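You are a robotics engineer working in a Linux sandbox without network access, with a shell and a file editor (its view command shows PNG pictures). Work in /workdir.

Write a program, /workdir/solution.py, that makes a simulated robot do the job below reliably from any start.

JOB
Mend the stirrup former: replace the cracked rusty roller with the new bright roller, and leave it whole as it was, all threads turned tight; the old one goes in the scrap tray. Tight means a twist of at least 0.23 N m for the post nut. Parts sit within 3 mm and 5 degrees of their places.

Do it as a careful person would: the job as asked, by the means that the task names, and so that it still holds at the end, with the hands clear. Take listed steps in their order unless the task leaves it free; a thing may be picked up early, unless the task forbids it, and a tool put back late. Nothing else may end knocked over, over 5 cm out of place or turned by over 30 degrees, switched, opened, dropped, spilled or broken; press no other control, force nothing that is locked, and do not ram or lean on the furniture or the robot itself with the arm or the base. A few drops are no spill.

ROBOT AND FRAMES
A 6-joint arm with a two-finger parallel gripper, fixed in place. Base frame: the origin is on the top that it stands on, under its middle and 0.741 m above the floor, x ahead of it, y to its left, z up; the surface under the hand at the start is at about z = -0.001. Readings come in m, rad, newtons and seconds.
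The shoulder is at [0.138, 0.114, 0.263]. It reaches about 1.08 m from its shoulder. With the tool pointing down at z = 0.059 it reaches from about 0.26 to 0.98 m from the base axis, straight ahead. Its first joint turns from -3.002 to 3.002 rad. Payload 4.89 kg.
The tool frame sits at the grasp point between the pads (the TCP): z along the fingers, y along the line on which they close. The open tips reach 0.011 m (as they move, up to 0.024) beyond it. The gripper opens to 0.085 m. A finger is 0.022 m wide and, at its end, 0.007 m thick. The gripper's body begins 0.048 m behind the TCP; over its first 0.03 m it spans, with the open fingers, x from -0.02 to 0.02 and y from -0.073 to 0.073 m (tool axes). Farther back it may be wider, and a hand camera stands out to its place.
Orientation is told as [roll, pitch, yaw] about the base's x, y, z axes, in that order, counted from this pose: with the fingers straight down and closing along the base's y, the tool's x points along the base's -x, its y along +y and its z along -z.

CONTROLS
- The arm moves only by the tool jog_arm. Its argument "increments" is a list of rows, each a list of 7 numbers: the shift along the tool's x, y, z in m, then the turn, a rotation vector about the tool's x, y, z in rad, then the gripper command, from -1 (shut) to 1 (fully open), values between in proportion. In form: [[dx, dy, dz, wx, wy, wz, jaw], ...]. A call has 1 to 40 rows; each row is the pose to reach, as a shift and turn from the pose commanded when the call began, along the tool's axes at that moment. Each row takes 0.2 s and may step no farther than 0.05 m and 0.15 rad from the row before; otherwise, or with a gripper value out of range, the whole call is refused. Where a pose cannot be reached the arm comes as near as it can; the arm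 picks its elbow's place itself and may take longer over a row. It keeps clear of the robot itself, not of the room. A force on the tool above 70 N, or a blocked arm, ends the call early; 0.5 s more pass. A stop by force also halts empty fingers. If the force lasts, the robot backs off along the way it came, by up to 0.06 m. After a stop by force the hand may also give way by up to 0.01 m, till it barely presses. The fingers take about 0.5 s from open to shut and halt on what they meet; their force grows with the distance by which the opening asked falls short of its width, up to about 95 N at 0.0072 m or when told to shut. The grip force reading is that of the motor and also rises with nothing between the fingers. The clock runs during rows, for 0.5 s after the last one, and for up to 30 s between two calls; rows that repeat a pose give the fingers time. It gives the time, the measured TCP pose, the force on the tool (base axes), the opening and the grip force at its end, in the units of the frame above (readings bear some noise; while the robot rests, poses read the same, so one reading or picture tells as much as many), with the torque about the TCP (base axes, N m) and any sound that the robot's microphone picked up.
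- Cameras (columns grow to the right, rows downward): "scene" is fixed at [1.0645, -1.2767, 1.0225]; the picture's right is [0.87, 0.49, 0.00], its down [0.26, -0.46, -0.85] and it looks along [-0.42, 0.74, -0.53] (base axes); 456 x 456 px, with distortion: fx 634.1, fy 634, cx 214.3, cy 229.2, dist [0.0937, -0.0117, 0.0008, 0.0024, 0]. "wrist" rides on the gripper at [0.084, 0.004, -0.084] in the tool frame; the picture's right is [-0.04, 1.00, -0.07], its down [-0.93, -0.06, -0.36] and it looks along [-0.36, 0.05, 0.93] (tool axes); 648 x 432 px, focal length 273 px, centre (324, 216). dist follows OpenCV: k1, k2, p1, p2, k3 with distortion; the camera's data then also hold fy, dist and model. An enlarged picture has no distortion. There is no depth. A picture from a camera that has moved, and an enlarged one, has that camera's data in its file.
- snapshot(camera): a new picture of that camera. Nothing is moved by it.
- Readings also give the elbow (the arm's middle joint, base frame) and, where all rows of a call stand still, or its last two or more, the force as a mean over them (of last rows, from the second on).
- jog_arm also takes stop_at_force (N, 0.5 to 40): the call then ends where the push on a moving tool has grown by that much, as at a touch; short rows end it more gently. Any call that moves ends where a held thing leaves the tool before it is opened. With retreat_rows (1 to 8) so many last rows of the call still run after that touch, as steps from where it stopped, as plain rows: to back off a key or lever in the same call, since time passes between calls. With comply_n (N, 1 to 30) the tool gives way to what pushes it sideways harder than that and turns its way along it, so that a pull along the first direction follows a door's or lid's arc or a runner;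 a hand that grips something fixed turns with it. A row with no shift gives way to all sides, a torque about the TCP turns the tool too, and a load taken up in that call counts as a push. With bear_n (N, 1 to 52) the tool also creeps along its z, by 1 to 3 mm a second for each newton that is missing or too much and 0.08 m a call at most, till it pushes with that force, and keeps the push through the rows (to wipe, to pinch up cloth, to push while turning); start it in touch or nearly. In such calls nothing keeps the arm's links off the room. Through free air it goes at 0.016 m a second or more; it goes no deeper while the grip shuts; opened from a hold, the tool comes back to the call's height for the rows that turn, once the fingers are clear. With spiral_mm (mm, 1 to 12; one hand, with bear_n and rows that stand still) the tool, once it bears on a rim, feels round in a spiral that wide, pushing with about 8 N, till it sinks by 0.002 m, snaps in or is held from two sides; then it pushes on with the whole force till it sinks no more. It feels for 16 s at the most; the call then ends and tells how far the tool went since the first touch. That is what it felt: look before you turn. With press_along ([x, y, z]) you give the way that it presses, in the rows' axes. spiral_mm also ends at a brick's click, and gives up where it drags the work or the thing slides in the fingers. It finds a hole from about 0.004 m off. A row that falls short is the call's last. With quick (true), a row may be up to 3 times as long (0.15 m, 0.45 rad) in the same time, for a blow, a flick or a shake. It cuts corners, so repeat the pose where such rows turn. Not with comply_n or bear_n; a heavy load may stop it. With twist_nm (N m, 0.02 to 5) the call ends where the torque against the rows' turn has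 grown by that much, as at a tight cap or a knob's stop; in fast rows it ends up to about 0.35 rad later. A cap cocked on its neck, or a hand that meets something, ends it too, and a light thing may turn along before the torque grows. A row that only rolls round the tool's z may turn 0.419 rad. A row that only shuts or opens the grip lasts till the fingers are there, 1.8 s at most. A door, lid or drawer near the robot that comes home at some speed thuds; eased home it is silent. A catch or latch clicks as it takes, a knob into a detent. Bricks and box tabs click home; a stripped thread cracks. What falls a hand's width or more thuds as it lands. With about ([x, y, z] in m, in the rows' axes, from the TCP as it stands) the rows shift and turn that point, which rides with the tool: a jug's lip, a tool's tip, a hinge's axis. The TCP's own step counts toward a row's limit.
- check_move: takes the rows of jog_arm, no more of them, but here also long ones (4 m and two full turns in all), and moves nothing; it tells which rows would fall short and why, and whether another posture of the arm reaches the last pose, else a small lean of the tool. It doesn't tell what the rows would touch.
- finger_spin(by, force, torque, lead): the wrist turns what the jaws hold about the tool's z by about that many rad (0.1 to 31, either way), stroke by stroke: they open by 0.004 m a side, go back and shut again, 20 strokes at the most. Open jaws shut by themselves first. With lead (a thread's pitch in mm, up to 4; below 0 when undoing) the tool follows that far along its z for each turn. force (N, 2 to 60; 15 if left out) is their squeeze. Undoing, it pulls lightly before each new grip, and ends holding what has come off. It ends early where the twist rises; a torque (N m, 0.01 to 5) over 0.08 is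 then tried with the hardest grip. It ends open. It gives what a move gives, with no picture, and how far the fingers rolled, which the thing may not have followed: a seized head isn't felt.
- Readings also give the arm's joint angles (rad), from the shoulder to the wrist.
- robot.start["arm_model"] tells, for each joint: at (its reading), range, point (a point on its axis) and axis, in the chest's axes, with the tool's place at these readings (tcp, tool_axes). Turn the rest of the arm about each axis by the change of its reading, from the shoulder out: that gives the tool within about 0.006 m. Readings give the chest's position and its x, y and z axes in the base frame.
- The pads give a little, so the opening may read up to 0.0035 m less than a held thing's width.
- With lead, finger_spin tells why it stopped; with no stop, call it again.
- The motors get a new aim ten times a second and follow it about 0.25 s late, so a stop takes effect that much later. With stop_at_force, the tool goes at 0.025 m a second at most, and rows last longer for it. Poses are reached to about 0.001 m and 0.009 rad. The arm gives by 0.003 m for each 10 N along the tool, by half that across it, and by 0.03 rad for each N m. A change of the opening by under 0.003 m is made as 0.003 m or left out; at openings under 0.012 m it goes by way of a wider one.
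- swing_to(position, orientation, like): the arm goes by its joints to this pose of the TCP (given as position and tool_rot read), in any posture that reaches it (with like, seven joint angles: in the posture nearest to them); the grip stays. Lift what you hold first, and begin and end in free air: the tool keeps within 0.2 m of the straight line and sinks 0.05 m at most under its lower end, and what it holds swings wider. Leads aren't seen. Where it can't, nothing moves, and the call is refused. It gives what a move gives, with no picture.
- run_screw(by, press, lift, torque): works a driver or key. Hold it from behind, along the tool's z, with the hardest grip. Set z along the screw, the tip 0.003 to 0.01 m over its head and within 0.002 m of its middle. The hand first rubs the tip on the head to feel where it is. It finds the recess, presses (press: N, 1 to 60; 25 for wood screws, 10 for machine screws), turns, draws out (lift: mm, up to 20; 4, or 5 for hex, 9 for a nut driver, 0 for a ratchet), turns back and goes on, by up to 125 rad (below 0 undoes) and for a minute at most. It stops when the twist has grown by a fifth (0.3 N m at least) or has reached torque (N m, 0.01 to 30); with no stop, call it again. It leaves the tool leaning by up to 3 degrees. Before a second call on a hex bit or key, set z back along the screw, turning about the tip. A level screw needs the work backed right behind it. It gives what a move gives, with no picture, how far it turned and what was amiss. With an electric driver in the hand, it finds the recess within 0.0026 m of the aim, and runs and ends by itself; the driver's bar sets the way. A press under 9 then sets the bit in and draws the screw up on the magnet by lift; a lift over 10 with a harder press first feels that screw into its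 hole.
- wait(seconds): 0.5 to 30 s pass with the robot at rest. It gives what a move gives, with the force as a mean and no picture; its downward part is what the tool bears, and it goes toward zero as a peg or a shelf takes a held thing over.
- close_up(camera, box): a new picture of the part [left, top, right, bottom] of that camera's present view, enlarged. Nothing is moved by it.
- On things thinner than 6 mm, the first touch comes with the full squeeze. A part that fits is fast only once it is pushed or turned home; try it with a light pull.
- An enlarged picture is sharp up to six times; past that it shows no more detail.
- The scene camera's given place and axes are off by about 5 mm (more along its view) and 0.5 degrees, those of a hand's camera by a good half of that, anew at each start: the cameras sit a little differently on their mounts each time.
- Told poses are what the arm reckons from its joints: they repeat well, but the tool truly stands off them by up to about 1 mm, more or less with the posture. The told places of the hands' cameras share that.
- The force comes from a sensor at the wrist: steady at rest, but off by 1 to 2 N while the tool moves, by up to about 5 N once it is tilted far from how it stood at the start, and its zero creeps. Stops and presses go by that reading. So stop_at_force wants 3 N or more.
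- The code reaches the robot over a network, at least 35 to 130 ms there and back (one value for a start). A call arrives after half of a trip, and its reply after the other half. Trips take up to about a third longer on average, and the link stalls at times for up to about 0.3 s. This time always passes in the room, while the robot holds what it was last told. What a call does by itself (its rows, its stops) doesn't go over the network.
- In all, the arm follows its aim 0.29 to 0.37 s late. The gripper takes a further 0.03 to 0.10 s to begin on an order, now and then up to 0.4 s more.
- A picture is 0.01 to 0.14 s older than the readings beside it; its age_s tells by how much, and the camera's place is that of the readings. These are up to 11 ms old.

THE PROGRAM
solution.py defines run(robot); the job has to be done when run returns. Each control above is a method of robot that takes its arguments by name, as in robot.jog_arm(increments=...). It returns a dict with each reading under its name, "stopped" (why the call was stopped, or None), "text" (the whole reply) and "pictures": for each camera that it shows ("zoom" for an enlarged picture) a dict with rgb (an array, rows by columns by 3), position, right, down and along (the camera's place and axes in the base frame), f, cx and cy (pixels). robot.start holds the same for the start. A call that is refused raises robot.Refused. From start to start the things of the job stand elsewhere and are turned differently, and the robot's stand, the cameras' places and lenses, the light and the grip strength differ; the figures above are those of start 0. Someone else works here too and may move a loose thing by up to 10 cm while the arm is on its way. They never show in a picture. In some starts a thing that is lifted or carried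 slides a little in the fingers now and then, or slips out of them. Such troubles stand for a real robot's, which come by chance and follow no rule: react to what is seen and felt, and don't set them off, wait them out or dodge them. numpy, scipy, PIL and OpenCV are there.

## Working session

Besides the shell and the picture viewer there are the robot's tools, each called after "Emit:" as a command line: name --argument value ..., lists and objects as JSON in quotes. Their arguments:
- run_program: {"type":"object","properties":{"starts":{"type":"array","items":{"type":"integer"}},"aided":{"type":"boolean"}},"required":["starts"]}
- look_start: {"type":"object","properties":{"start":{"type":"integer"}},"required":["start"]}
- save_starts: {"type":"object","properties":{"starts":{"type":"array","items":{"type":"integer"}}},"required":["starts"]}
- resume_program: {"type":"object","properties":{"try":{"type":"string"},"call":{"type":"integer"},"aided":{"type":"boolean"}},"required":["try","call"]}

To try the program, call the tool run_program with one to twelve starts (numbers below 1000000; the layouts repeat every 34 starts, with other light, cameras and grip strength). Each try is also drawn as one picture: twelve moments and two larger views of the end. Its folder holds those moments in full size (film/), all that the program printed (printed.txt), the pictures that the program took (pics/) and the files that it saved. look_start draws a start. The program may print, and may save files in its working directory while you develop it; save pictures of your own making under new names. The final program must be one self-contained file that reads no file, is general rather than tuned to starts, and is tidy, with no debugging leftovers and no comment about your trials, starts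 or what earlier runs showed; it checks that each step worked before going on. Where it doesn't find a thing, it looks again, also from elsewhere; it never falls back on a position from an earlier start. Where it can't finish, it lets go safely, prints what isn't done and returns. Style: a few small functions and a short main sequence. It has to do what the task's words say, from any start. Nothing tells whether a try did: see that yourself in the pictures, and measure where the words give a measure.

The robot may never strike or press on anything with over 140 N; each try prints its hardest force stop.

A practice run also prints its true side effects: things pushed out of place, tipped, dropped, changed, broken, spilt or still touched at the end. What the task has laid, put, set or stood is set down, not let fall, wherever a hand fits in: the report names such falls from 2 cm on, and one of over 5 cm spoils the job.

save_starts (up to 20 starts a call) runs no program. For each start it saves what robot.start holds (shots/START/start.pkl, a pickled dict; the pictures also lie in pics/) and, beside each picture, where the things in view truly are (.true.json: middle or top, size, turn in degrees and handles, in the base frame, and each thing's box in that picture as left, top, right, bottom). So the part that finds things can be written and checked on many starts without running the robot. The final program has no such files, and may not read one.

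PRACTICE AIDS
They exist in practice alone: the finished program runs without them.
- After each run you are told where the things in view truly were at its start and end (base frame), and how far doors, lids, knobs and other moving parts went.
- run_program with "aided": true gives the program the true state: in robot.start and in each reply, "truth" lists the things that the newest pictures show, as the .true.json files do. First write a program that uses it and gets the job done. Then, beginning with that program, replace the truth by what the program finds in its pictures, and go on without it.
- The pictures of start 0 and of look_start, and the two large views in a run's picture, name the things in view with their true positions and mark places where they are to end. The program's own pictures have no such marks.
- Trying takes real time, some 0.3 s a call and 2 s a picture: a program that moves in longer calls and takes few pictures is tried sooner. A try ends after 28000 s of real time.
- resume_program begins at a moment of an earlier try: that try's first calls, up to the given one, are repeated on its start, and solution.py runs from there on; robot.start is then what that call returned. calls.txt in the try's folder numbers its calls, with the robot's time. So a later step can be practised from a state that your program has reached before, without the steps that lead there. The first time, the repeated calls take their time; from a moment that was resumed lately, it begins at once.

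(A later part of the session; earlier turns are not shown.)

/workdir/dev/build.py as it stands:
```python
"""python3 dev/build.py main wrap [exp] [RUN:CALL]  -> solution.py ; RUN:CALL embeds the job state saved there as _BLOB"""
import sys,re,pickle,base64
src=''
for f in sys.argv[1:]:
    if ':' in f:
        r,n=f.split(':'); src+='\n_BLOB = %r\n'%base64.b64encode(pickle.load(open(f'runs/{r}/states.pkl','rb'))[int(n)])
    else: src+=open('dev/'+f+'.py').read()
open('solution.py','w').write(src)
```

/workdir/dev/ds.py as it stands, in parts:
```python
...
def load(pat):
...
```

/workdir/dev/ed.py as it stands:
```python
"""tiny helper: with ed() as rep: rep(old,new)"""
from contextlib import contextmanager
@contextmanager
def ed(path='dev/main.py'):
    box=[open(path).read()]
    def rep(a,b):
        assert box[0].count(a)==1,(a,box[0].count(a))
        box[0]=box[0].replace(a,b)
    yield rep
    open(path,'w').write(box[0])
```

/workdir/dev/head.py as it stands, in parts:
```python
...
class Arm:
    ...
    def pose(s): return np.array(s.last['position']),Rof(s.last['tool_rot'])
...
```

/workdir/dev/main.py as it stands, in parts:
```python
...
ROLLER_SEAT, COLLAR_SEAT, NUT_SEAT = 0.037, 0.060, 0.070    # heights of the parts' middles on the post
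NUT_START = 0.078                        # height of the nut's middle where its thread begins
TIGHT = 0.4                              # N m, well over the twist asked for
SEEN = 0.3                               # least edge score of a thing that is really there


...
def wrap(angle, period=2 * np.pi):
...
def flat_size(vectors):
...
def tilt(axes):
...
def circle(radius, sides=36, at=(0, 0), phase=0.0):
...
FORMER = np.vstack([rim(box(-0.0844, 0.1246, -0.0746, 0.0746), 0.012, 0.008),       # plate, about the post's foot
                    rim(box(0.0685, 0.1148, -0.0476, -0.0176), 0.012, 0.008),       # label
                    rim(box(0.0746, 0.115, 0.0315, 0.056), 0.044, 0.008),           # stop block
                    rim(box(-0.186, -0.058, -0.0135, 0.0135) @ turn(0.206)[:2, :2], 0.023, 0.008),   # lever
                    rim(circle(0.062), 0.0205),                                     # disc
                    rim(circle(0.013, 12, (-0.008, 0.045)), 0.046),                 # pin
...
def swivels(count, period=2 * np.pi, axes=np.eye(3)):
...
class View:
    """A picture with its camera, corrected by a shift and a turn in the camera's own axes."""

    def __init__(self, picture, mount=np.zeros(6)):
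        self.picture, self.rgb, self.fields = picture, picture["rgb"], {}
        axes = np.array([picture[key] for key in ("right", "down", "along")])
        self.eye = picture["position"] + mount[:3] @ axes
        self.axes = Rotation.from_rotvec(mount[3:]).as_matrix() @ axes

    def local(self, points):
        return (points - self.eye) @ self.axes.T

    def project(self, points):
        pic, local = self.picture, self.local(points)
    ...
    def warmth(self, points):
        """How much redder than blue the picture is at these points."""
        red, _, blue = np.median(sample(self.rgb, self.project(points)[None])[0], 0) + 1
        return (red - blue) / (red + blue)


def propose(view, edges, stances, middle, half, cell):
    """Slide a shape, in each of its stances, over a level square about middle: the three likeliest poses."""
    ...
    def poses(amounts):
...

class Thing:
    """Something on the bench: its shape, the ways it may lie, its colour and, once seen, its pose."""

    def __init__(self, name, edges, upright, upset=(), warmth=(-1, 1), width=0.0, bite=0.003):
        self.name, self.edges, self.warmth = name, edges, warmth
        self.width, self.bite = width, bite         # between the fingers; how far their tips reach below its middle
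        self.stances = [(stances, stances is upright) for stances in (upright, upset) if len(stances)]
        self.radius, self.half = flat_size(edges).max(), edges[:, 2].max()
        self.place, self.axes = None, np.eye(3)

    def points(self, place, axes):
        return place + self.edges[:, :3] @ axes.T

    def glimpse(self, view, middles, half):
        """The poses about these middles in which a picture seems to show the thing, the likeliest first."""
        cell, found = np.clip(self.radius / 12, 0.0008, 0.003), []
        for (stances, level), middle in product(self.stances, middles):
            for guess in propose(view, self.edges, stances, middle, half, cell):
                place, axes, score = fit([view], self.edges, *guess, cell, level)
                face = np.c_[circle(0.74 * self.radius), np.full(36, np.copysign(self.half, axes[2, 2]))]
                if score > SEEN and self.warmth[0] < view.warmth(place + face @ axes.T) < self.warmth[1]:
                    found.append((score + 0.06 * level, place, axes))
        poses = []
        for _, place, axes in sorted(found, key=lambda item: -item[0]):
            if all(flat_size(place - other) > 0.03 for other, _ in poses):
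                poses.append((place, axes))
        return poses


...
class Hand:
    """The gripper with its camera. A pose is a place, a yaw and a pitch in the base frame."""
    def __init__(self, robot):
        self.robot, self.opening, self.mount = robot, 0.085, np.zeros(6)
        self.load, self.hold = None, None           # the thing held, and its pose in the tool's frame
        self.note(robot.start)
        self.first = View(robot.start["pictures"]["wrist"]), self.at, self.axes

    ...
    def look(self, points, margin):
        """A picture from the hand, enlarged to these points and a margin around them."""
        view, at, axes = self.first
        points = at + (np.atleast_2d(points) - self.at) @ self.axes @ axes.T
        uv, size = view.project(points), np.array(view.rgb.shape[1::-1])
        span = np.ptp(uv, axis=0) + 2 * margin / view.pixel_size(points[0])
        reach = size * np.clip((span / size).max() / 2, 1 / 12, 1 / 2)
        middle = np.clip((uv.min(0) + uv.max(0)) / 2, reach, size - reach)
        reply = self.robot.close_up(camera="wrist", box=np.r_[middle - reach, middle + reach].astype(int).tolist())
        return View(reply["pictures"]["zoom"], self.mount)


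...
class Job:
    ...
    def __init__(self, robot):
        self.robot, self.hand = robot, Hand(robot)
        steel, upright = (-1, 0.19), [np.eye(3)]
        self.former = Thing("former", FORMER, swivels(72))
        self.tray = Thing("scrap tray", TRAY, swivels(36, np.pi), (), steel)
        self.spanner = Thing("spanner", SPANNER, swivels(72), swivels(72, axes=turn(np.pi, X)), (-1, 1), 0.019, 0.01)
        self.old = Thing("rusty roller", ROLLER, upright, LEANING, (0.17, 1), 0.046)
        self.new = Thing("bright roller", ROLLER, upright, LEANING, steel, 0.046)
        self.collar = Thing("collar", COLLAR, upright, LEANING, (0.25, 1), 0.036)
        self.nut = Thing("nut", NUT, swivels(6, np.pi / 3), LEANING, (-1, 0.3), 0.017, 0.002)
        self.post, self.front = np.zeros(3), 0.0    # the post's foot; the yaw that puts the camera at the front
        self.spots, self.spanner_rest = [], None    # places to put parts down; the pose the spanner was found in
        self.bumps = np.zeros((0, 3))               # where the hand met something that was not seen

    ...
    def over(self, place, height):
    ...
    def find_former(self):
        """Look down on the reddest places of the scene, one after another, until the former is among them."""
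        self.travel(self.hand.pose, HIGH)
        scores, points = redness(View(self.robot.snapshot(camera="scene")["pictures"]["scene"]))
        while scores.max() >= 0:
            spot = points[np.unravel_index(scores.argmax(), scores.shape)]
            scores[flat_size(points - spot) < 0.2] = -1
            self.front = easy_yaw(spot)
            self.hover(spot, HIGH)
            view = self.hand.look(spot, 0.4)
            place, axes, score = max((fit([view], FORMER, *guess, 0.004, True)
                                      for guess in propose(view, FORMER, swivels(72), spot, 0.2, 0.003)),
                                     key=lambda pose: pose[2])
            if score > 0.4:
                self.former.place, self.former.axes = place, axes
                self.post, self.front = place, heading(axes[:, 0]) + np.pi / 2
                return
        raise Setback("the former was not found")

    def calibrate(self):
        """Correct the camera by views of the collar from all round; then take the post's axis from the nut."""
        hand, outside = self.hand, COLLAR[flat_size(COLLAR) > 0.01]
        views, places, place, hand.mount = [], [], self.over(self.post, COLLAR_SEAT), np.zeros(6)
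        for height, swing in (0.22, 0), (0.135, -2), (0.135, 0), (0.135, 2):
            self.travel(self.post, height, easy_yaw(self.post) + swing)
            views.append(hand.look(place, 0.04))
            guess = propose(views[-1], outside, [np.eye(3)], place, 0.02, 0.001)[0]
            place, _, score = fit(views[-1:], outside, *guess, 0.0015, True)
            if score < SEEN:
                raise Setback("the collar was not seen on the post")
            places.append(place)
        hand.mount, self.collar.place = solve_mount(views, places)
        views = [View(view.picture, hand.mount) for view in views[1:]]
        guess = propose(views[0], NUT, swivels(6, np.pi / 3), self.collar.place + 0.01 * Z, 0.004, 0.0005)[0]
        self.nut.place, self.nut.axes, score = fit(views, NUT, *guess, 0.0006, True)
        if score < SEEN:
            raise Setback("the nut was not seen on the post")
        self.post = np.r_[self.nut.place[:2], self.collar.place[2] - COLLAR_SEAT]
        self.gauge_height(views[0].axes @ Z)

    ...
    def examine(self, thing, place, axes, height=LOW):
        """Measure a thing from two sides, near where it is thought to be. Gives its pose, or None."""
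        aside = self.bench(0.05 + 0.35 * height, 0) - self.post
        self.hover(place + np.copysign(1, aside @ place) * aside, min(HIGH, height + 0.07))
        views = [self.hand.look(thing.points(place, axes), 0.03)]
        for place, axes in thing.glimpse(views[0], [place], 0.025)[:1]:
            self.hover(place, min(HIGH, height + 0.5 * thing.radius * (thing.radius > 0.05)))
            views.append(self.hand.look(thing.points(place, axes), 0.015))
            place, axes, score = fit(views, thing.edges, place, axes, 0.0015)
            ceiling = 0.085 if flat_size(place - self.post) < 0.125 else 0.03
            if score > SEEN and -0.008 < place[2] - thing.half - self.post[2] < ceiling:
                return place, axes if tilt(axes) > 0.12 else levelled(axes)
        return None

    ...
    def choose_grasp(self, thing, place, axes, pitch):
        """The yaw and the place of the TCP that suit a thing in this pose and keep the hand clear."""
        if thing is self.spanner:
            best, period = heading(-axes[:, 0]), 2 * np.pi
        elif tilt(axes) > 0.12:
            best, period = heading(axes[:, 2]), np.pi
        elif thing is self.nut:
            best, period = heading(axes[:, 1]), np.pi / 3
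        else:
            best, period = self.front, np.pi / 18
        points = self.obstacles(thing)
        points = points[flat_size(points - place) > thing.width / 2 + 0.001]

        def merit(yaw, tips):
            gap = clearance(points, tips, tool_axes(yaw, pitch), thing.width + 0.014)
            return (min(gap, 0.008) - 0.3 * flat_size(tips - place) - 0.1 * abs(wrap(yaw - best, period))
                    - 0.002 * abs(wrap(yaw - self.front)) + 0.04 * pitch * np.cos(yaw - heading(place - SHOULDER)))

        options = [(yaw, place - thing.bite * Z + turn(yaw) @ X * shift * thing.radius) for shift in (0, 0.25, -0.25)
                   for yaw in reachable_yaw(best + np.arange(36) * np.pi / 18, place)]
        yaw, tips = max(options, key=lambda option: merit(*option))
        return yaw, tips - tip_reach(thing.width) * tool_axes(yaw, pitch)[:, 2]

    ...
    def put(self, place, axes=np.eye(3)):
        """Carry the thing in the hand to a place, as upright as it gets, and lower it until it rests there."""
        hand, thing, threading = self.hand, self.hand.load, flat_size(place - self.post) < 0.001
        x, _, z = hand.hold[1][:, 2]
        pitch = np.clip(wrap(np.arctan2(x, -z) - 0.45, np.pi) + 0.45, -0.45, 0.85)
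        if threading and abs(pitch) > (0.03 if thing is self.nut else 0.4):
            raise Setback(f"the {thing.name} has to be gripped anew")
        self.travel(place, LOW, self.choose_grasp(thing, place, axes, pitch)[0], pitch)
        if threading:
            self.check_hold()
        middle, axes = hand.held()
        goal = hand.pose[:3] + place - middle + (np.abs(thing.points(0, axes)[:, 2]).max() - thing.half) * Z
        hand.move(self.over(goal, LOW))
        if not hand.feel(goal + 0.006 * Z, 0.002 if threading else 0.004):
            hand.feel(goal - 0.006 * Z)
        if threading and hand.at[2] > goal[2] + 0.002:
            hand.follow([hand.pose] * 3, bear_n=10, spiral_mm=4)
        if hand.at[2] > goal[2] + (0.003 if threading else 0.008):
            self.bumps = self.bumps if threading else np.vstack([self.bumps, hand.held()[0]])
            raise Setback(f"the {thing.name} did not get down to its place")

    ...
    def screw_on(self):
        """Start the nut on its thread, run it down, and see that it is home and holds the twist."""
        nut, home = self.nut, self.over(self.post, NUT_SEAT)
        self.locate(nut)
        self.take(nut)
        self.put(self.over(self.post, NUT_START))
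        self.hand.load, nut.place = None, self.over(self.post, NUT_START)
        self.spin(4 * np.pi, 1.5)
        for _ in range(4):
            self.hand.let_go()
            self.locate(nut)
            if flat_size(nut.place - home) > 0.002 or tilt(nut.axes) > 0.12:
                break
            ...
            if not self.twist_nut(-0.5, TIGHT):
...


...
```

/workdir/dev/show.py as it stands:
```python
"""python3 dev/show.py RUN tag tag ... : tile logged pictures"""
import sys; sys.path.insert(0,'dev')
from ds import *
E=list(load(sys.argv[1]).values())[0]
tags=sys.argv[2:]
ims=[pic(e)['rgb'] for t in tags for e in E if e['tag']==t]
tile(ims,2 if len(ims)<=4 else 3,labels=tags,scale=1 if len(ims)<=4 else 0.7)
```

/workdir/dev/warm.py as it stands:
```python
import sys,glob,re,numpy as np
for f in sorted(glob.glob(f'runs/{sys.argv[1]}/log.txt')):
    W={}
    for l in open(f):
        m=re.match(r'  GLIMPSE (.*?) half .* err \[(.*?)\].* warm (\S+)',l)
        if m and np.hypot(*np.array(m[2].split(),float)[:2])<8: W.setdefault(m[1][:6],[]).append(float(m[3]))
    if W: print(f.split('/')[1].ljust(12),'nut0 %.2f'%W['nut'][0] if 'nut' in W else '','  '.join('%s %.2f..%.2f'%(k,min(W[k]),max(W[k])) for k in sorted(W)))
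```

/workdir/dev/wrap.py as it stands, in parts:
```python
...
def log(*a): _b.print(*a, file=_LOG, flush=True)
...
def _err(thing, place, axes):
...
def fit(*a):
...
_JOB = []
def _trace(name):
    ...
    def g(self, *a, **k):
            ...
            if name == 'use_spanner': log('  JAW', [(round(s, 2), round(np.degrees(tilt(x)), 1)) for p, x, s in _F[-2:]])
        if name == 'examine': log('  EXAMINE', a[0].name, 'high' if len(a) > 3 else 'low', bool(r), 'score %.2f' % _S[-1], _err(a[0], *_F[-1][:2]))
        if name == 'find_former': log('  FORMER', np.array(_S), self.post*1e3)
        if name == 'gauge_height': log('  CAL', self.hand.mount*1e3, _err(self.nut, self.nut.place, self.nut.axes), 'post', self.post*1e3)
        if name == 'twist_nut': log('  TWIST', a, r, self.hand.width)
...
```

Emit:
resume_program --try "023_start5" --call 189 --aided true

```text
start 5: the program crashed; ended at 596 s after 73 calls; force stops 1, the hardest at 70 N; side effects: mend nut is still touched; picture: runs/024_start5/film.png
truly, at the start (base frame, m): bright roller middle [0.366, -0.353, 0.01], turned 81.0 degrees; brass collar middle [0.346, -0.587, 0.054], turned 96.0 degrees; post nut middle [0.346, -0.587, 0.064], turned 96.0 degrees; cracked rusty roller middle [0.346, -0.587, 0.032], turned 96.0 degrees; mend tray top [0.501, -0.349, -0.002], turned 107.0 degrees; scrap tray middle [0.501, -0.349, 0.012], turned 107.0 degrees; stirrup former lever middle [0.332, -0.68, 0.013], turned to 0.0 degrees (shut 0.0, open 100.0); combination spanner middle [0.228, -0.293, 0.013], turned 79.0 degrees; leaflet middle [0.018, -0.614, 0.127], turned 90.0 degrees
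truly, at the end (base frame, m): bright roller middle [0.346, -0.587, 0.032], turned 81.0 degrees; brass collar middle [0.347, -0.587, 0.054], turned 99.0 degrees; post nut middle [0.346, -0.587, 0.073], turned -60.0 degrees; cracked rusty roller middle [0.497, -0.348, 0.014], turned 98.0 degrees; mend tray top [0.501, -0.349, -0.002], turned 107.0 degrees; stirrup former lever middle [0.332, -0.68, 0.013], turned to 0.0 degrees (shut 0.0, open 100.0); scrap tray middle [0.501, -0.349, 0.012], turned 107.0 degrees; leaflet middle [0.018, -0.614, 0.127], turned 90.0 degrees; combination spanner middle [0.228, -0.293, 0.013], turned 79.0 degrees
truly, parts that move: stirrup former lever turns from 0 (shut) to 100 (open) degrees: 0 at the start, 0 to 0 on the way, 0 at the end
0 0  tool [-0.1  0.   0.6] nut [-0.3 -0.  78.5] t0 | spiral tool [-0.  -0.   0.3] nut [-0.3 -0.  78.5] t0 it sank and bears again, or is held from t
1 0  tool [0.7 0.  0.8] nut [-0.3 -0.  78.5] t0 | spiral tool [ 0.6 -0.2  0.7] nut [-0.3 -0.  78.5] t0 it sank and bears again, or is held from t
-1 0  tool [-0.2  0.1  2.3] nut [-0.3 -0.  80.5] t2 | spiral tool [0.3 0.1 0.3] nut [-0.3 -0.  78.5] t0 
2 0  tool [1.1 0.  0.2] nut [-0.3 -0.  78.5] t0 | spiral tool [ 1.1 -0.1 -0.1] nut [-0.3 -0.  78.5] t0 it sank and bears again, or is held from t
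-2 0  tool [-2.2  0.1  1.8] nut [-3.4  0.6 80.5] t0 | spiral tool [ 1.4 -0.3  0.9] nut [-0.3 -0.  78.5] t0 it sank and bears again, or is held from t
3 0  tool [ 2.4 -0.2  0.8] nut [-0.3 -0.  78.5] t0 | spiral tool [ 2.3 -0.3  0.5] nut [-0.3 -0.  78.5] t0 it sank and bears again, or is held from t
0 1  tool [0.2 1.1 2. ] nut [-2.1  1.  80.5] t0 | spiral tool [ 2.3 -0.2  1.5] nut [-0.3 -0.  78.5] t0 the force on the tool passed its limit at 
0 -1  tool [-0.5 -0.6  3.1] nut [-3.1 -0.8 80.5] t0 | spiral tool [ 4.5 -0.1  3.1] nut [-0.3 -0.  79.5] t7 it sank and bears again, or is held from t
0 2  tool [0.2 2.1 4.9] nut [-4.7  2.5 81.5] t7 | spiral tool [4.2 0.1 3.4] nut [-0.3 -0.  78.5] t0 it sank and bears again, or is held from t
Traceback (most recent call last):
  File "solution.py", line 950, in run
    try: _run(_Spy(robot))
         ~~~~^^^^^^^^^^^^^
  File "solution.py", line 967, in _run
    r = hand.follow([hand.pose] * 3, bear_n=10, spiral_mm=4)
  File "solution.py", line 377, in follow
    reason = self.note(self.robot.jog_arm(increments=rows, **options), part[-1])
  File "solution.py", line 365, in note
    raise Setback(f"the {lost.name} slipped out of the fingers")
<run_path>.Setback: the nut slipped out of the fingers
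```

```bash
cd /workdir && grep -n "passed its limit" runs/024_start5/log.txt | cut -c1-400; tail -3 runs/024_start5/log.txt | cut -c1-330; python3 - <<'EOF'
import sys; sys.path.insert(0,'dev')
from ed import ed
with ed() as rep:
    rep("NUT_START = 0.078  ","NUT_START = 0.0785 ")
    rep("""SEEN = 0.3                               # least edge score of a thing that is really there
""","""SEEN, SEEN_ASKEW = 0.26, 0.35            # least edge scores of a thing that is really there: level, or not
ASKEW = 0.12                             # rad; a smaller tilt is taken for an error of sight
""")
    rep('''    """A picture with its camera, corrected by a shift and a turn in the camera's own axes."""

    def __init__(self, picture, mount=np.zeros(6)):
        self.picture, self.rgb, self.fields = picture, picture["rgb"], {}
''','''    """A picture with its colour cast and its camera, corrected by a shift and a turn in the camera's own axes."""

    def __init__(self, picture, mount=np.zeros(6), cast=0.0):
        self.picture, self.rgb, self.cast, self.fields = picture, picture["rgb"], cast, {}
''')
    rep("return (red - blue) / (red + blue)","return (red - blue) / (red + blue) - self.cast")
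    rep('''    def glimpse(self''','''    def face(self, place, axes):
        """Points on the upper face of a round part."""
        return place + np.c_[circle(0.74 * self.radius), np.full(36, np.copysign(self.half, axes[2, 2]))] @ axes.T

    def glimpse(self''')
    rep('''                face = np.c_[circle(0.74 * self.radius), np.full(36, np.copysign(self.half, axes[2, 2]))]
                if score > SEEN and self.warmth[0] < view.warmth(place + face @ axes.T) < self.warmth[1]:
''','''                if convincing(axes, score) and self.warmth[0] < view.warmth(self.face(place, axes)) < self.warmth[1]:
''')
    rep('''class Thing:''','''def convincing(axes, score):
    return score > (SEEN_ASKEW if tilt(axes) > ASKEW else SEEN)


class Thing:''')
    rep('''        self.robot, self.opening, self.mount = robot, 0.085, np.zeros(6)
''','''        self.robot, self.opening = robot, 0.085
        self.mount, self.cast = np.zeros(6), 0.0    # the camera's corrections
''')
    rep('''View(reply["pictures"]["zoom"], self.mount)''','''View(reply["pictures"]["zoom"], self.mount, self.cast)''')
    rep("steel, upright = (-1, 0.19), [np.eye(3)]","upright = [np.eye(3)]")
    rep("swivels(36, np.pi), (), steel)","swivels(36, np.pi), (), (-1, 0.2))")
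    rep("LEANING, (0.17, 1), 0.046","LEANING, (0.13, 1), 0.046")
    rep("LEANING, steel, 0.046","LEANING, (-1, 0.16), 0.046")
    rep('''        views, places, place, hand.mount = [], [], self.over(self.post, COLLAR_SEAT), np.zeros(6)
''','''        views, places, place = [], [], self.over(self.post, COLLAR_SEAT)
        hand.mount = np.zeros(6)
''')
    rep('''        self.post = np.r_[self.nut.place[:2]''','''        hand.cast = np.median([view.warmth(self.nut.face(self.nut.place, self.nut.axes)) for view in views])
        self.post = np.r_[self.nut.place[:2]''')
    rep('''then take the post's axis from the nut."""''','''the nut gives plain grey and the post's axis."""''')
    rep('''            place, axes, score = fit(views, thing.edges, place, axes, 0.0015)
''','''            place, axes, score = likeliest(fit(views, thing.edges, place, axes, 0.0015, level) for level in (True, False))
''')
    rep('''            if score > SEEN and -0.008''','''            if convincing(axes, score) and -0.008''')
    rep("axes if tilt(axes) > 0.12 else","axes if tilt(axes) > ASKEW else")
    rep("elif tilt(axes) > 0.12:","elif tilt(axes) > ASKEW:")
    rep("tilt(nut.axes) > 0.12:","tilt(nut.axes) > ASKEW:")
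    rep('''            place, axes, score = max((fit([view], FORMER, *guess, 0.004, True)
                                      for guess in propose(view, FORMER, swivels(72), spot, 0.2, 0.003)),
                                     key=lambda pose: pose[2])
''','''            place, axes, score = likeliest(fit([view], FORMER, *guess, 0.004, True)
                                           for guess in propose(view, FORMER, swivels(72), spot, 0.2, 0.003))
''')
    rep('''def convincing(axes''','''def likeliest(fits):
    return max(fits, key=lambda found: found[2])


def convincing(axes''')
    rep("if threading and hand.at[2] > goal[2] + 0.002:","if threading and (thing is self.nut or hand.at[2] > goal[2] + 0.002):")
with ed('dev/wrap.py') as rep:
    rep("""'score %.2f' % _S[-1], _err(a[0], *_F[-1][:2]))""","""'score %.2f' % max(_S[-2:]), _err(a[0], *likeliest(_F[-2:])[:2]))""")
    rep("""'post', self.post*1e3)""","""'post', self.post*1e3, 'cast %.2f' % self.hand.cast)""")
EOF
cat > dev/expB.py <<'EOF'

# harness: open the jaws once in mid-carry for each (thing, destination)
_follow = Hand.follow; _DONE = set(); _RNG = None
def _f(self, poses, **o):
    global _RNG
    if _RNG is None: _RNG = np.random.default_rng(int(abs(self.at[0]) * 1e5))
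    if self.load and not o and len(poses) > 3 and flat_size(poses[-1] - self.pose) > 0.08:
        key = (self.load.name, flat_size(poses[-1][:3] - _JOB[0].post) < 0.02)
        if key not in _DONE and _RNG.random() < 0.8:
            _DONE.add(key); k = _RNG.integers(0, len(poses)); real = self.robot
            class R:
                def jog_arm(s, increments):
                    for r in increments[k:k + 2]: r[6] = (self.width + 0.012) / 0.0425 - 1
                    return real.jog_arm(increments=increments + [increments[-1][:6] + [-1]] * 4)
            log('DROP', key, k, len(poses)); self.robot = R()
            try: return _follow(self, poses[:36])
            finally: self.robot = real
    return _follow(self, poses, **o)
Hand.follow = _f
EOF
python3 dev/build.py main wrap expB
```

```text
72:55 jog_arm 3 rows [0.0, 0.0, 0.0, 0.0, 0.0, 0.0, -1.0] 10 4 -> t 559.8 p [0.3435, -0.5882, 0.0975] r [0.012, 0.028, -2.649] F [3.4, -7.0, 1.5] T [-0.01, -0.14, 0.01] w 0.0167 g 35.9 stopped in row 3: the force on the tool passed its limit at 70 N (the readings are from after the stop); the commanded pose is now the measured one
75:PRINT 0 1  tool [0.2 1.1 2. ] nut [-2.1  1.  80.5] t0 | spiral tool [ 2.3 -0.2  1.5] nut [-0.3 -0.  78.5] t0 the force on the tool passed its limit at 
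72 snapshot {'camera': 'wrist'} None
73 jog_arm 3 rows [0.0, 0.0, 0.0, 0.0, 0.0, 0.0, -1.0] 10 4 -> t 595.8 p [0.3413, -0.5883, 0.1013] r [0.009, 0.053, -2.653] F [0.0, -1.2, 2.3] T [0.15, -0.02, -0.01] w 0.0 g 25.3 stopped in row 3: the held thing left the tool; the commanded pose is now the measured one
     | the tool went since the first touch: [-0.0032, -0.0028, 0.0003]
```

Emit:
run_program --starts '[2,3,4]' --aided true

```text
start 2: the program ran to its end; ended at 1191 s after 558 calls; force stops 0; side effects: none; picture: runs/025_start2/film.png
truly, at the start (base frame, m): bright roller middle [0.498, -0.204, 0.014], turned 130.0 degrees; brass collar middle [0.418, -0.053, 0.058], turned -43.0 degrees; post nut middle [0.418, -0.053, 0.068], turned -43.0 degrees; cracked rusty roller middle [0.418, -0.053, 0.035], turned -43.0 degrees; mend tray top [0.56, -0.375, 0.002], turned -34.0 degrees; leaflet middle [0.76, 0.091, 0.13], turned -45.0 degrees; combination spanner middle [0.676, -0.187, 0.016], turned -43.0 degrees; stirrup former lever middle [0.367, 0.026, 0.017], turned to 0.0 degrees (shut 0.0, open 100.0); scrap tray middle [0.56, -0.375, 0.015], turned -34.0 degrees
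truly, at the end (base frame, m): bright roller middle [0.418, -0.052, 0.035], turned 171.0 degrees; brass collar middle [0.417, -0.053, 0.058], turned -51.0 degrees; post nut middle [0.418, -0.053, 0.068], turned 99.0 degrees; cracked rusty roller middle [0.562, -0.374, 0.018], turned -44.0 degrees; mend tray top [0.56, -0.375, 0.002], turned -34.0 degrees; combination spanner middle [0.676, -0.188, 0.016], turned -44.0 degrees; leaflet middle [0.76, 0.091, 0.13], turned -45.0 degrees; scrap tray middle [0.56, -0.375, 0.015], turned -34.0 degrees
truly, parts that move: stirrup former lever turns from 0 (shut) to 100 (open) degrees: 0 at the start, 0 to 0 on the way, 0 at the end
Setback: the spanner slipped out of the fingers.
Setback: the nut slipped out of the fingers.
Setback: the rusty roller slipped out of the fingers.
Setback: the bright roller slipped out of the fingers.
Setback: the nut slipped out of the fingers.
The former is mended.

start 3: the program ran to its end; ended at 1264 s after 621 calls; force stops 0; side effects: none; picture: runs/025_start3/film.png
truly, at the start (base frame, m): bright roller middle [0.429, -0.415, 0.011], turned -117.0 degrees; brass collar middle [0.363, -0.589, 0.055], turned 95.0 degrees; post nut middle [0.363, -0.589, 0.065], turned 95.0 degrees; cracked rusty roller middle [0.363, -0.589, 0.032], turned 95.0 degrees; mend tray top [0.421, -0.234, -0.001], turned 94.0 degrees; scrap tray middle [0.421, -0.234, 0.012], turned 94.0 degrees
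truly, at the end (base frame, m): bright roller middle [0.363, -0.589, 0.032], turned -127.0 degrees; brass collar middle [0.363, -0.589, 0.055], turned 19.0 degrees; post nut middle [0.363, -0.589, 0.065], turned -71.0 degrees; cracked rusty roller middle [0.426, -0.234, 0.015], turned -35.0 degrees; mend tray top [0.421, -0.234, -0.001], turned 94.0 degrees; stirrup former lever middle [0.348, -0.682, 0.014], turned to 0.0 degrees (shut 0.0, open 100.0); combination spanner middle [0.256, -0.364, 0.013], turned 125.0 degrees; leaflet middle [0.05, -0.455, 0.127], turned 98.0 degrees
truly, parts that move: stirrup former lever turns from 0 (shut) to 100 (open) degrees: 0 at the start, 0 to 0 on the way, 0 at the end
Setback: the collar slipped out of the fingers.
Setback: the rusty roller slipped out of the fingers.
Setback: the rusty roller was not found.
Setback: the rusty roller was not found.
Setback: the bright roller slipped out of the fingers.
Setback: the collar slipped out of the fingers.
Setback: the nut slipped out of the fingers.
The former is mended.

start 4: the program ran to its end; ended at 962 s after 464 calls; force stops 0; side effects: none; picture: runs/025_start4/film.png
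truly, at the start (base frame, m): bright roller middle [0.357, -0.296, 0.012], turned 133.0 degrees; brass collar middle [0.361, -0.128, 0.057], turned -43.0 degrees; post nut middle [0.361, -0.128, 0.067], turned -43.0 degrees; cracked rusty roller middle [0.361, -0.128, 0.034], turned -43.0 degrees; mend tray top [0.464, -0.413, 0.0], turned -179.0 degrees; scrap tray middle [0.464, -0.413, 0.014], turned -179.0 degrees; combination spanner middle [0.591, -0.229, 0.015], turned -28.0 degrees; stirrup former lever middle [0.31, -0.05, 0.016], turned to 0.0 degrees (shut 0.0, open 100.0); leaflet middle [0.608, -0.01, 0.129], turned -43.0 degrees
truly, at the end (base frame, m): bright roller middle [0.361, -0.128, 0.034], turned 134.0 degrees; brass collar middle [0.361, -0.128, 0.057], turned 91.0 degrees; post nut middle [0.361, -0.128, 0.067], turned -134.0 degrees; cracked rusty roller middle [0.466, -0.412, 0.016], turned -61.0 degrees; mend tray top [0.464, -0.413, 0.0], turned -179.0 degrees; stirrup former lever middle [0.31, -0.05, 0.016], turned to 0.0 degrees (shut 0.0, open 100.0); leaflet middle [0.608, -0.01, 0.129], turned -43.0 degrees; combination spanner middle [0.591, -0.229, 0.015], turned -28.0 degrees; scrap tray middle [0.464, -0.413, 0.014], turned -179.0 degrees
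truly, parts that move: stirrup former lever turns from 0 (shut) to 100 (open) degrees: 0 at the start, 0 to 0 on the way, 0 at the end
Setback: the nut slipped out of the fingers.
Setback: the collar slipped out of the fingers.
Setback: the rusty roller slipped out of the fingers.
Setback: the bright roller slipped out of the fingers.
Setback: the collar slipped out of the fingers.
Setback: the nut slipped out of the fingers.
The former is mended.
```

```bash
cd /workdir && python3 dev/sum.py "025_*" | grep -v Setback | cut -c1-260; python3 dev/warm.py "025_*"; grep -h CAL runs/025_*/log.txt; for r in 2 3 4; do echo == $r; grep -n "DROP\|EXAMINE.*(true [1-9][0-9]*)\|> search" runs/025_start$r/log.txt | grep -v "(true [12])" | awk '{ if ($0 ~ /EXAMINE/) { match($0,/\[[^]]*\]/); split(substr($0,RSTART+1,RLENGTH-2),a," "); if (a[1]*a[1]+a[2]*a[2]<900) print } else print }' | cut -c1-130; done
```

```text
== 025_start2 min scores {'scrap ': 0.56, 'bright': 0.51, 'nut': 0.45, 'spanne': 0.37, 'collar': 0.51, 'rusty ': 0.45} xy<=2.6 z -1.9..-0.7 tilt<=2.8 false [('collar', 'low', '0.56'), ('rusty roller', 'high', '0.48'), ('rusty roller', 'low', '0.55'), ('bright 
      JAW []
      JAW [(np.float64(0.56), np.float64(1.3)), (np.float64(0.62), np.float64(2.6))]
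    449  g 64.2 stopped in row 3: it sank and bears again, or is held from two sides; the commanded pose is now the measured one
      HELD nut [-2.22  0.   22.79] fit [-0.67  0.12 20.79] score 0.41 err [ 1.08  1.53 -1.44] tilt 0.3 (true 180)
    522  g 64.8 stopped in row 3: it sank and bears again, or is held from two sides; the commanded pose is now the measured one
== 025_start3 min scores {'scrap ': 0.59, 'bright': 0.5, 'nut': 0.51, 'collar': 0.48, 'rusty ': 0.25} xy<=1.8 z -1.0..1.7 tilt<=89.8 false []
      HELD nut [-2.66  0.   22.66] fit [-2.74 -0.51 23.02] score 0.35 err [0.17 0.51 0.36] tilt 2.1 (true 0)
    579  g 69.9 stopped in row 3: it sank and bears again, or is held from two sides; the commanded pose is now the measured one
== 025_start4 min scores {'scrap ': 0.56, 'bright': 0.46, 'nut': 0.5, 'collar': 0.53, 'rusty ': 0.39} xy<=1.7 z -0.7..1.2 tilt<=2.9 false [('rusty roller', 'high', '0.35'), ('collar', 'high', '0.63'), ('collar', 'low', '0.60')]
      HELD nut [ 0.01  0.   21.98] fit [ 0.65 -0.12 21.49] score 0.39 err [ 1.55 -0.66  0.39] tilt 0.4 (true 0)
    434  g 94.6 stopped in row 3: it sank and bears again, or is held from two sides; the commanded pose is now the measured one
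025_start2   nut0 0.01 bright -0.03..0.13  collar 0.65..0.66  nut -0.03..0.09  rusty  0.31..0.37  scrap  0.02..0.12  spanne 0.11..0.21
025_start3   nut0 -0.00 bright -0.02..0.01  collar 0.36..0.48  nut -0.05..0.01  rusty  0.27..0.43  scrap  -0.08..-0.02
025_start4   nut0 0.02 bright -0.05..0.04  collar 0.44..0.57  nut -0.03..0.05  rusty  0.28..0.46  scrap  -0.08..0.05
  CAL [2.2  1.16 2.37 0.86 3.58 2.5 ] err [ 0.08  1.24 -0.7 ] tilt 0.0 (true 0) post [418.08 -51.76  -2.61] cast 0.03
  CAL [ 2.58  1.71 -1.4  -4.21 -1.3   0.41] err [ 0.34 -0.28 -0.04] tilt 0.0 (true 0) post [ 363.34 -589.28   -5.11] cast 0.06
  CAL [-0.5   1.31  3.17  0.8   4.47  1.48] err [ 0.69 -0.78  0.21] tilt 0.0 (true 0) post [ 361.69 -128.78   -2.71] cast 0.08
== 2
28:> search scrap tray
47:> search bright roller
98:> search spanner
124:DROP ('spanner', np.False_) 21 30
134:> search spanner
144:  EXAMINE spanner high True score 0.48 err [1.92 1.64 1.58] tilt 7.5 (true 176)
152:  EXAMINE spanner low True score 0.39 err [2.15 0.41 2.55] tilt 6.6 (true 176)
173:  EXAMINE spanner low True score 0.39 err [0.57 1.11 2.05] tilt 0.8 (true 178)
209:  EXAMINE spanner low True score 0.37 err [1.21 1.64 0.41] tilt 3.5 (true 178)
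241:  EXAMINE spanner low True score 0.37 err [-0.9   0.28  2.92] tilt 1.6 (true 178)
290:DROP ('nut', np.False_) 3 12
300:> search nut
311:  EXAMINE nut high True score 0.58 err [ 2.75  1.02 -1.05] tilt 0.0 (true 180)
319:  EXAMINE nut low True score 0.49 err [ 2.04  1.34 -1.82] tilt 2.8 (true 180)
339:  EXAMINE nut low True score 0.49 err [ 1.14  1.56 -1.72] tilt 2.3 (true 180)
395:DROP ('rusty roller', np.False_) 0 12
413:> search rusty roller
581:> search bright roller
608:DROP ('bright roller', np.True_) 2 7
621:> search bright roller
710:  EXAMINE nut low True score 0.47 err [ 1.13  1.32 -1.79] tilt 0.0 (true 180)
718:DROP ('nut', np.True_) 1 5
729:> search nut
743:  EXAMINE nut high True score 0.54 err [1.28 1.16 0.12] tilt 0.0 (true 180)
751:  EXAMINE nut low True score 0.45 err [ 1.41  2.15 -1.87] tilt 2.4 (true 180)
779:  EXAMINE nut low True score 0.49 err [ 0.34  1.8  -1.19] tilt 0.0 (true 180)
802:  EXAMINE nut low True score 0.63 err [ 0.62  1.83 -1.27] tilt 1.3 (true 180)
821:  EXAMINE spanner low True score 0.39 err [0.41 0.98 1.11] tilt 0.0 (true 178)
== 3
28:> search scrap tray
47:> search bright roller
150:DROP ('collar', np.False_) 0 5
163:> search collar
239:DROP ('rusty roller', np.False_) 3 12
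257:> search rusty roller
313:  EXAMINE rusty roller high False score 0.25 err [-1.77 -9.6  -4.49] tilt 20.7 (true 90)
404:> search rusty roller
474:  EXAMINE rusty roller high False score 0.22 err [  4.96 -17.4   32.29] tilt 78.6 (true 90)
562:> search rusty roller
625:  EXAMINE rusty roller high True score 0.42 err [ 0.5  -0.31 -0.54] tilt 89.8 (true 90)
633:  EXAMINE rusty roller low True score 0.48 err [ 0.47 -0.46  0.61] tilt 89.8 (true 90)
653:  EXAMINE rusty roller low True score 0.56 err [0.1  0.17 0.07] tilt 0.4 (true 180)
679:DROP ('bright roller', np.True_) 4 7
689:> search bright roller
749:DROP ('collar', np.True_) 3 5
759:> search collar
819:DROP ('nut', np.True_) 1 5
829:> search nut
== 4
28:> search scrap tray
47:> search bright roller
142:DROP ('nut', np.False_) 4 10
152:> search nut
209:DROP ('collar', np.False_) 5 7
219:> search collar
284:DROP ('rusty roller', np.False_) 2 11
302:> search rusty roller
415:DROP ('bright roller', np.True_) 4 6
425:> search bright roller
485:DROP ('collar', np.True_) 6 7
495:> search collar
563:  EXAMINE collar low True score 0.53 err [ 1.66  0.11 -0.71] tilt 0.7 (true 180)
571:> search nut
598:DROP ('nut', np.True_) 1 6
609:> search nut
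```

```bash
cd /workdir && sed -n 239,660p runs/025_start3/log.txt | grep -v jog_arm | awk '/close_up/{t=$1; next} {print t, $0}' | sed 's/rusty roller //' | awk '{ if ($0 ~ /err/) { match($0,/err \[[^]]*\]/); split(substr($0,RSTART+5,RLENGTH-6),a," "); if (a[1]*a[1]+a[2]*a[2]<6400) print } else if ($0 !~ /none/) print }' | cut -c1-170; grep -n "EXAMINE.*True" runs/025_start2/log.txt | awk '{ match($0,/err \[[^]]*\]/); split(substr($0,RSTART+5,RLENGTH-6),a," "); if (a[1]*a[1]+a[2]*a[2]+a[3]*a[3]>144) print }'; grep -n "bright.*warm 0.1[0-9]" runs/025_start2/log.txt | cut -c1-170
```

```text
 DROP ('rusty roller', np.False_) 3 12
 PRINT Setback: the slipped out of the fingers.
 > scrap
166   GLIMPSE scrap tray half 0.025 [0.63 0.63 0.37] [] 1 err [-1.4  -0.25 -3.2 ] tilt 0.0 (true 0) warm -0.06 0.2s
169   EXAMINE scrap tray low True score 0.59 err [-1.    0.61 -1.46] tilt 0.0 (true 0)
172 > search rusty roller
206   GLIMPSE half 0.1 [0.27 0.27 0.27] [0.48 0.35 0.33] 1 err [ 0.36 -0.1  -0.65] tilt 89.8 (true 90) warm 0.42 1.5s
208   EXAMINE high False score 0.25 err [-1.77 -9.6  -4.49] tilt 20.7 (true 90)
257 PRINT Setback: the was not found.
257 > scrap
260   GLIMPSE scrap tray half 0.025 [0.64 0.64 0.37] [] 1 err [-1.6  -0.25 -2.81] tilt 0.0 (true 0) warm -0.08 0.2s
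263   EXAMINE scrap tray low True score 0.63 err [-1.19  0.22 -1.21] tilt 1.1 (true 0)
266 > search rusty roller
311   GLIMPSE half 0.1 [0.27 0.27 0.27] [0.5  0.35 0.35] 1 err [ 0.16 -0.14 -0.66] tilt 90.0 (true 90) warm 0.42 1.5s
313   GLIMPSE half 0.025 [0.2  0.19 0.18] [0.36 0.25 0.2 ] 1 err [  3.14 -14.35  22.71] tilt 78.6 (true 90) warm 0.20 0.5s
316   EXAMINE high False score 0.22 err [  4.96 -17.4   32.29] tilt 78.6 (true 90)
364 PRINT Setback: the was not found.
364 > scrap
367   GLIMPSE scrap tray half 0.025 [0.65 0.65 0.29] [] 1 err [-1.18 -0.16 -2.62] tilt 0.0 (true 0) warm -0.08 0.2s
370   EXAMINE scrap tray low True score 0.61 err [-0.94  0.28 -1.01] tilt 1.0 (true 0)
373 > search rusty roller
411   GLIMPSE half 0.1 [0.26 0.26 0.26] [0.48 0.48 0.34] 1 err [1.42 0.23 1.43] tilt 89.9 (true 90) warm 0.43 1.5s
413   GLIMPSE half 0.025 [0.21 0.2  0.17] [0.43 0.21 0.2 ] 1 err [ 1.71 -2.17  3.45] tilt 89.8 (true 90) warm 0.36 0.4s
416   EXAMINE high True score 0.42 err [ 0.5  -0.31 -0.54] tilt 89.8 (true 90)
419   GLIMPSE half 0.025 [0.22 0.2  0.2 ] [0.5  0.24 0.21] 1 err [ 1.08 -1.07  1.64] tilt 89.8 (true 90) warm 0.38 0.4s
422   EXAMINE low True score 0.48 err [ 0.47 -0.46  0.61] tilt 89.8 (true 90)
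422 > straddle rusty roller
422 > put [ 0.42 -0.23  0.01]
435   GLIMPSE half 0.025 [0.65 0.28 0.13] [0.64 0.61 0.43] 1 err [ 0.86 -0.44  1.48] tilt 0.0 (true 180) warm 0.27 0.5s
438   EXAMINE low True score 0.56 err [0.1  0.17 0.07] tilt 0.4 (true 180)
441   GLIMPSE scrap tray half 0.025 [0.62 0.62 0.4 ] [] 1 err [-1.5  -0.08 -2.87] tilt 0.0 (true 0) warm -0.06 0.2s
369:  EXAMINE collar low True score 0.56 err [ -30.7  -145.28  -56.48] tilt 2.1 (true 0)
439:  EXAMINE rusty roller high True score 0.48 err [107.66 -31.24   5.56] tilt 73.7 (true 0)
565:  EXAMINE rusty roller low True score 0.55 err [ 144.84 -320.05  -18.19] tilt 0.7 (true 0)
635:  EXAMINE bright roller high True score 0.61 err [-69.33 -32.23  -1.71] tilt 1.6 (true 0)
643:  EXAMINE bright roller low True score 0.58 err [-69.92 -32.51  -1.2 ] tilt 1.3 (true 0)
667:  EXAMINE bright roller low True score 0.48 err [-23.86 202.33  19.97] tilt 1.6 (true 0)
677:  EXAMINE collar low True score 0.61 err [ -36.8  -138.47  -55.87] tilt 1.4 (true 0)
51:  GLIMPSE bright roller half 0.1 [0.54 0.53 0.36] [0.56 0.55 0.55] 1 err [ 1.85  2.63 -5.41] tilt 0.0 (true 0) warm 0.10 1.4s
54:  GLIMPSE bright roller half 0.025 [0.62 0.61 0.27] [0.62 0.61 0.46] 1 err [2.26 0.57 0.93] tilt 0.0 (true 0) warm 0.13 0.5s
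631:  GLIMPSE bright roller half 0.025 [0.66 0.29 0.28] [0.66 0.65 0.48] 1 err [-69.18 -33.14   0.2 ] tilt 0.0 (true 0) warm 0.12 0.4s
```

```bash
cd /workdir && python3 dev/show.py 025_start3 206 208 419 422; sed -n 425,470p runs/025_start2/log.txt | grep -v jog_arm | cut -c1-170; sed -n 556,597p runs/025_start4/log.txt | grep -v jog_arm | cut -c1-170
```

```text
292 close_up {'camera': 'wrist', 'box': [400, 92, 508, 164]} None
  GLIMPSE rusty roller half 0.025 [0.16 0.15 0.14] [0.59 0.47 0.21] 1 err [ 42.23 -76.04 -50.91] tilt 79.4 (true 0) warm 0.37 0.4s
295 close_up {'camera': 'wrist', 'box': [284, 83, 392, 155]} None
  EXAMINE rusty roller high False score 0.44 err [ 42.31 -76.68 -49.08] tilt 79.0 (true 0)
298 close_up {'camera': 'wrist', 'box': [412, 99, 535, 181]} None
  GLIMPSE rusty roller half 0.025 [0.15 0.14 0.11] [0.5  0.5  0.21] 1 err [110.86 -37.08  13.25] tilt 73.0 (true 0) warm 0.18 0.4s
301 close_up {'camera': 'wrist', 'box': [283, 94, 391, 166]} None
  EXAMINE rusty roller high True score 0.48 err [107.66 -31.24   5.56] tilt 73.7 (true 0)
304 close_up {'camera': 'wrist', 'box': [364, 118, 531, 230]} None
  GLIMPSE rusty roller half 0.025 [0.16 0.13 0.12] [0.46 0.46 0.19] 1 err [103.12 -15.94 -25.7 ] tilt 68.5 (true 0) warm 0.15 0.5s
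307 close_up {'camera': 'wrist', 'box': [267, 138, 401, 227]} None
  EXAMINE rusty roller low False score 0.19 err [101.28 -13.48 -27.86] tilt 69.5 (true 0)
310 close_up {'camera': 'wrist', 'box': [213, 34, 463, 201]} None
  GLIMPSE rusty roller half 0.1 [0.23 0.23 0.23] [0.45 0.44 0.44] 2 err [  83.86 -274.3   -68.22] tilt 77.6 (true 0) warm 0.20 1.5s
312 close_up {'camera': 'wrist', 'box': [390, 84, 504, 160]} None
  GLIMPSE rusty roller half 0.025 [0.13 0.1  0.09] [0.31 0.24 0.21] 0 none 0.4s
  EXAMINE rusty roller high False score 0.24 err [  73.25 -248.72  -75.22] tilt 89.1 (true 0)
314 close_up {'camera': 'wrist', 'box': [405, 95, 545, 188]} None
  GLIMPSE rusty roller half 0.025 [0.1  0.1  0.09] [0.28 0.19 0.17] 0 none 0.4s
  EXAMINE rusty roller high False score 0.28 err [  71.99 -310.38   37.67] tilt 89.2 (true 0)
316 close_up {'camera': 'wrist', 'box': [212, 35, 462, 201]} None
  GLIMPSE rusty roller half 0.1 [0.2  0.19 0.17] [0.36 0.33 0.33] 1 err [  76.97 -390.32   18.87] tilt 66.5 (true 0) warm 0.17 1.4s
318 close_up {'camera': 'wrist', 'box': [409, 99, 529, 179]} None
  GLIMPSE rusty roller half 0.025 [0.13 0.11 0.09] [0.32 0.27 0.23] 0 none 0.5s
  EXAMINE rusty roller high False score 0.32 err [  86.28 -397.96   34.26] tilt 68.5 (true 0)
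320 close_up {'camera': 'wrist', 'box': [213, 35, 462, 201]} None
  GLIMPSE rusty roller half 0.1 [0.21 0.21 0.19] [0.38 0.35 0.34] 0 none 1.5s
377 close_up {'camera': 'wrist', 'box': [353, 144, 527, 260]} None
  GLIMPSE collar half 0.025 [0.58 0.58 0.17] [0.57 0.21 0.2 ] 1 err [ 1.8  -0.3   0.12] tilt 0.0 (true 180) warm 0.57 0.4s
380 close_up {'camera': 'wrist', 'box': [246, 192, 414, 304]} None
  EXAMINE collar low True score 0.53 err [ 1.66  0.11 -0.71] tilt 0.7 (true 180)
STATE 380
> screw_on
383 close_up {'camera': 'wrist', 'box': [361, 146, 477, 224]} None
  GLIMPSE nut half 0.025 [0.09 0.08 0.08] [0.13 0.13 0.1 ] 0 none 0.3s
  EXAMINE nut low False score 0.13 err [13.82  7.4  -2.56] tilt 86.2 (true 0)
> search nut
386 close_up {'camera': 'wrist', 'box': [225, 97, 432, 235]} None
  GLIMPSE nut half 0.1 [0.86 0.86 0.86] [0.87 0.87 0.87] 2 err [ 0.47 -0.99  9.29] tilt 0.0 (true 0) warm -0.03 2.1s
388 close_up {'camera': 'wrist', 'box': [381, 126, 489, 198]} None
  GLIMPSE nut half 0.025 [0.63 0.31 0.25] [0.63 0.59 0.22] 1 err [ 2.13 -2.76  6.02] tilt 0.0 (true 0) warm 0.03 0.3s
391 close_up {'camera': 'wrist', 'box': [274, 134, 382, 206]} None
  EXAMINE nut high True score 0.60 err [ 1.09 -0.88  0.81] tilt 0.0 (true 0)
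394 close_up {'camera': 'wrist', 'box': [360, 148, 477, 226]} None
  GLIMPSE nut half 0.025 [0.62 0.62 0.24] [0.63 0.63 0.63] 1 err [ 1.34 -2.57  4.69] tilt 0.0 (true 0) warm 0.03 0.3s
397 close_up {'camera': 'wrist', 'box': [275, 179, 383, 251]} None
  EXAMINE nut low True score 0.52 err [ 0.86 -0.47 -0.19] tilt 2.9 (true 0)
> straddle nut
> put [ 0.36 -0.13  0.08]
```

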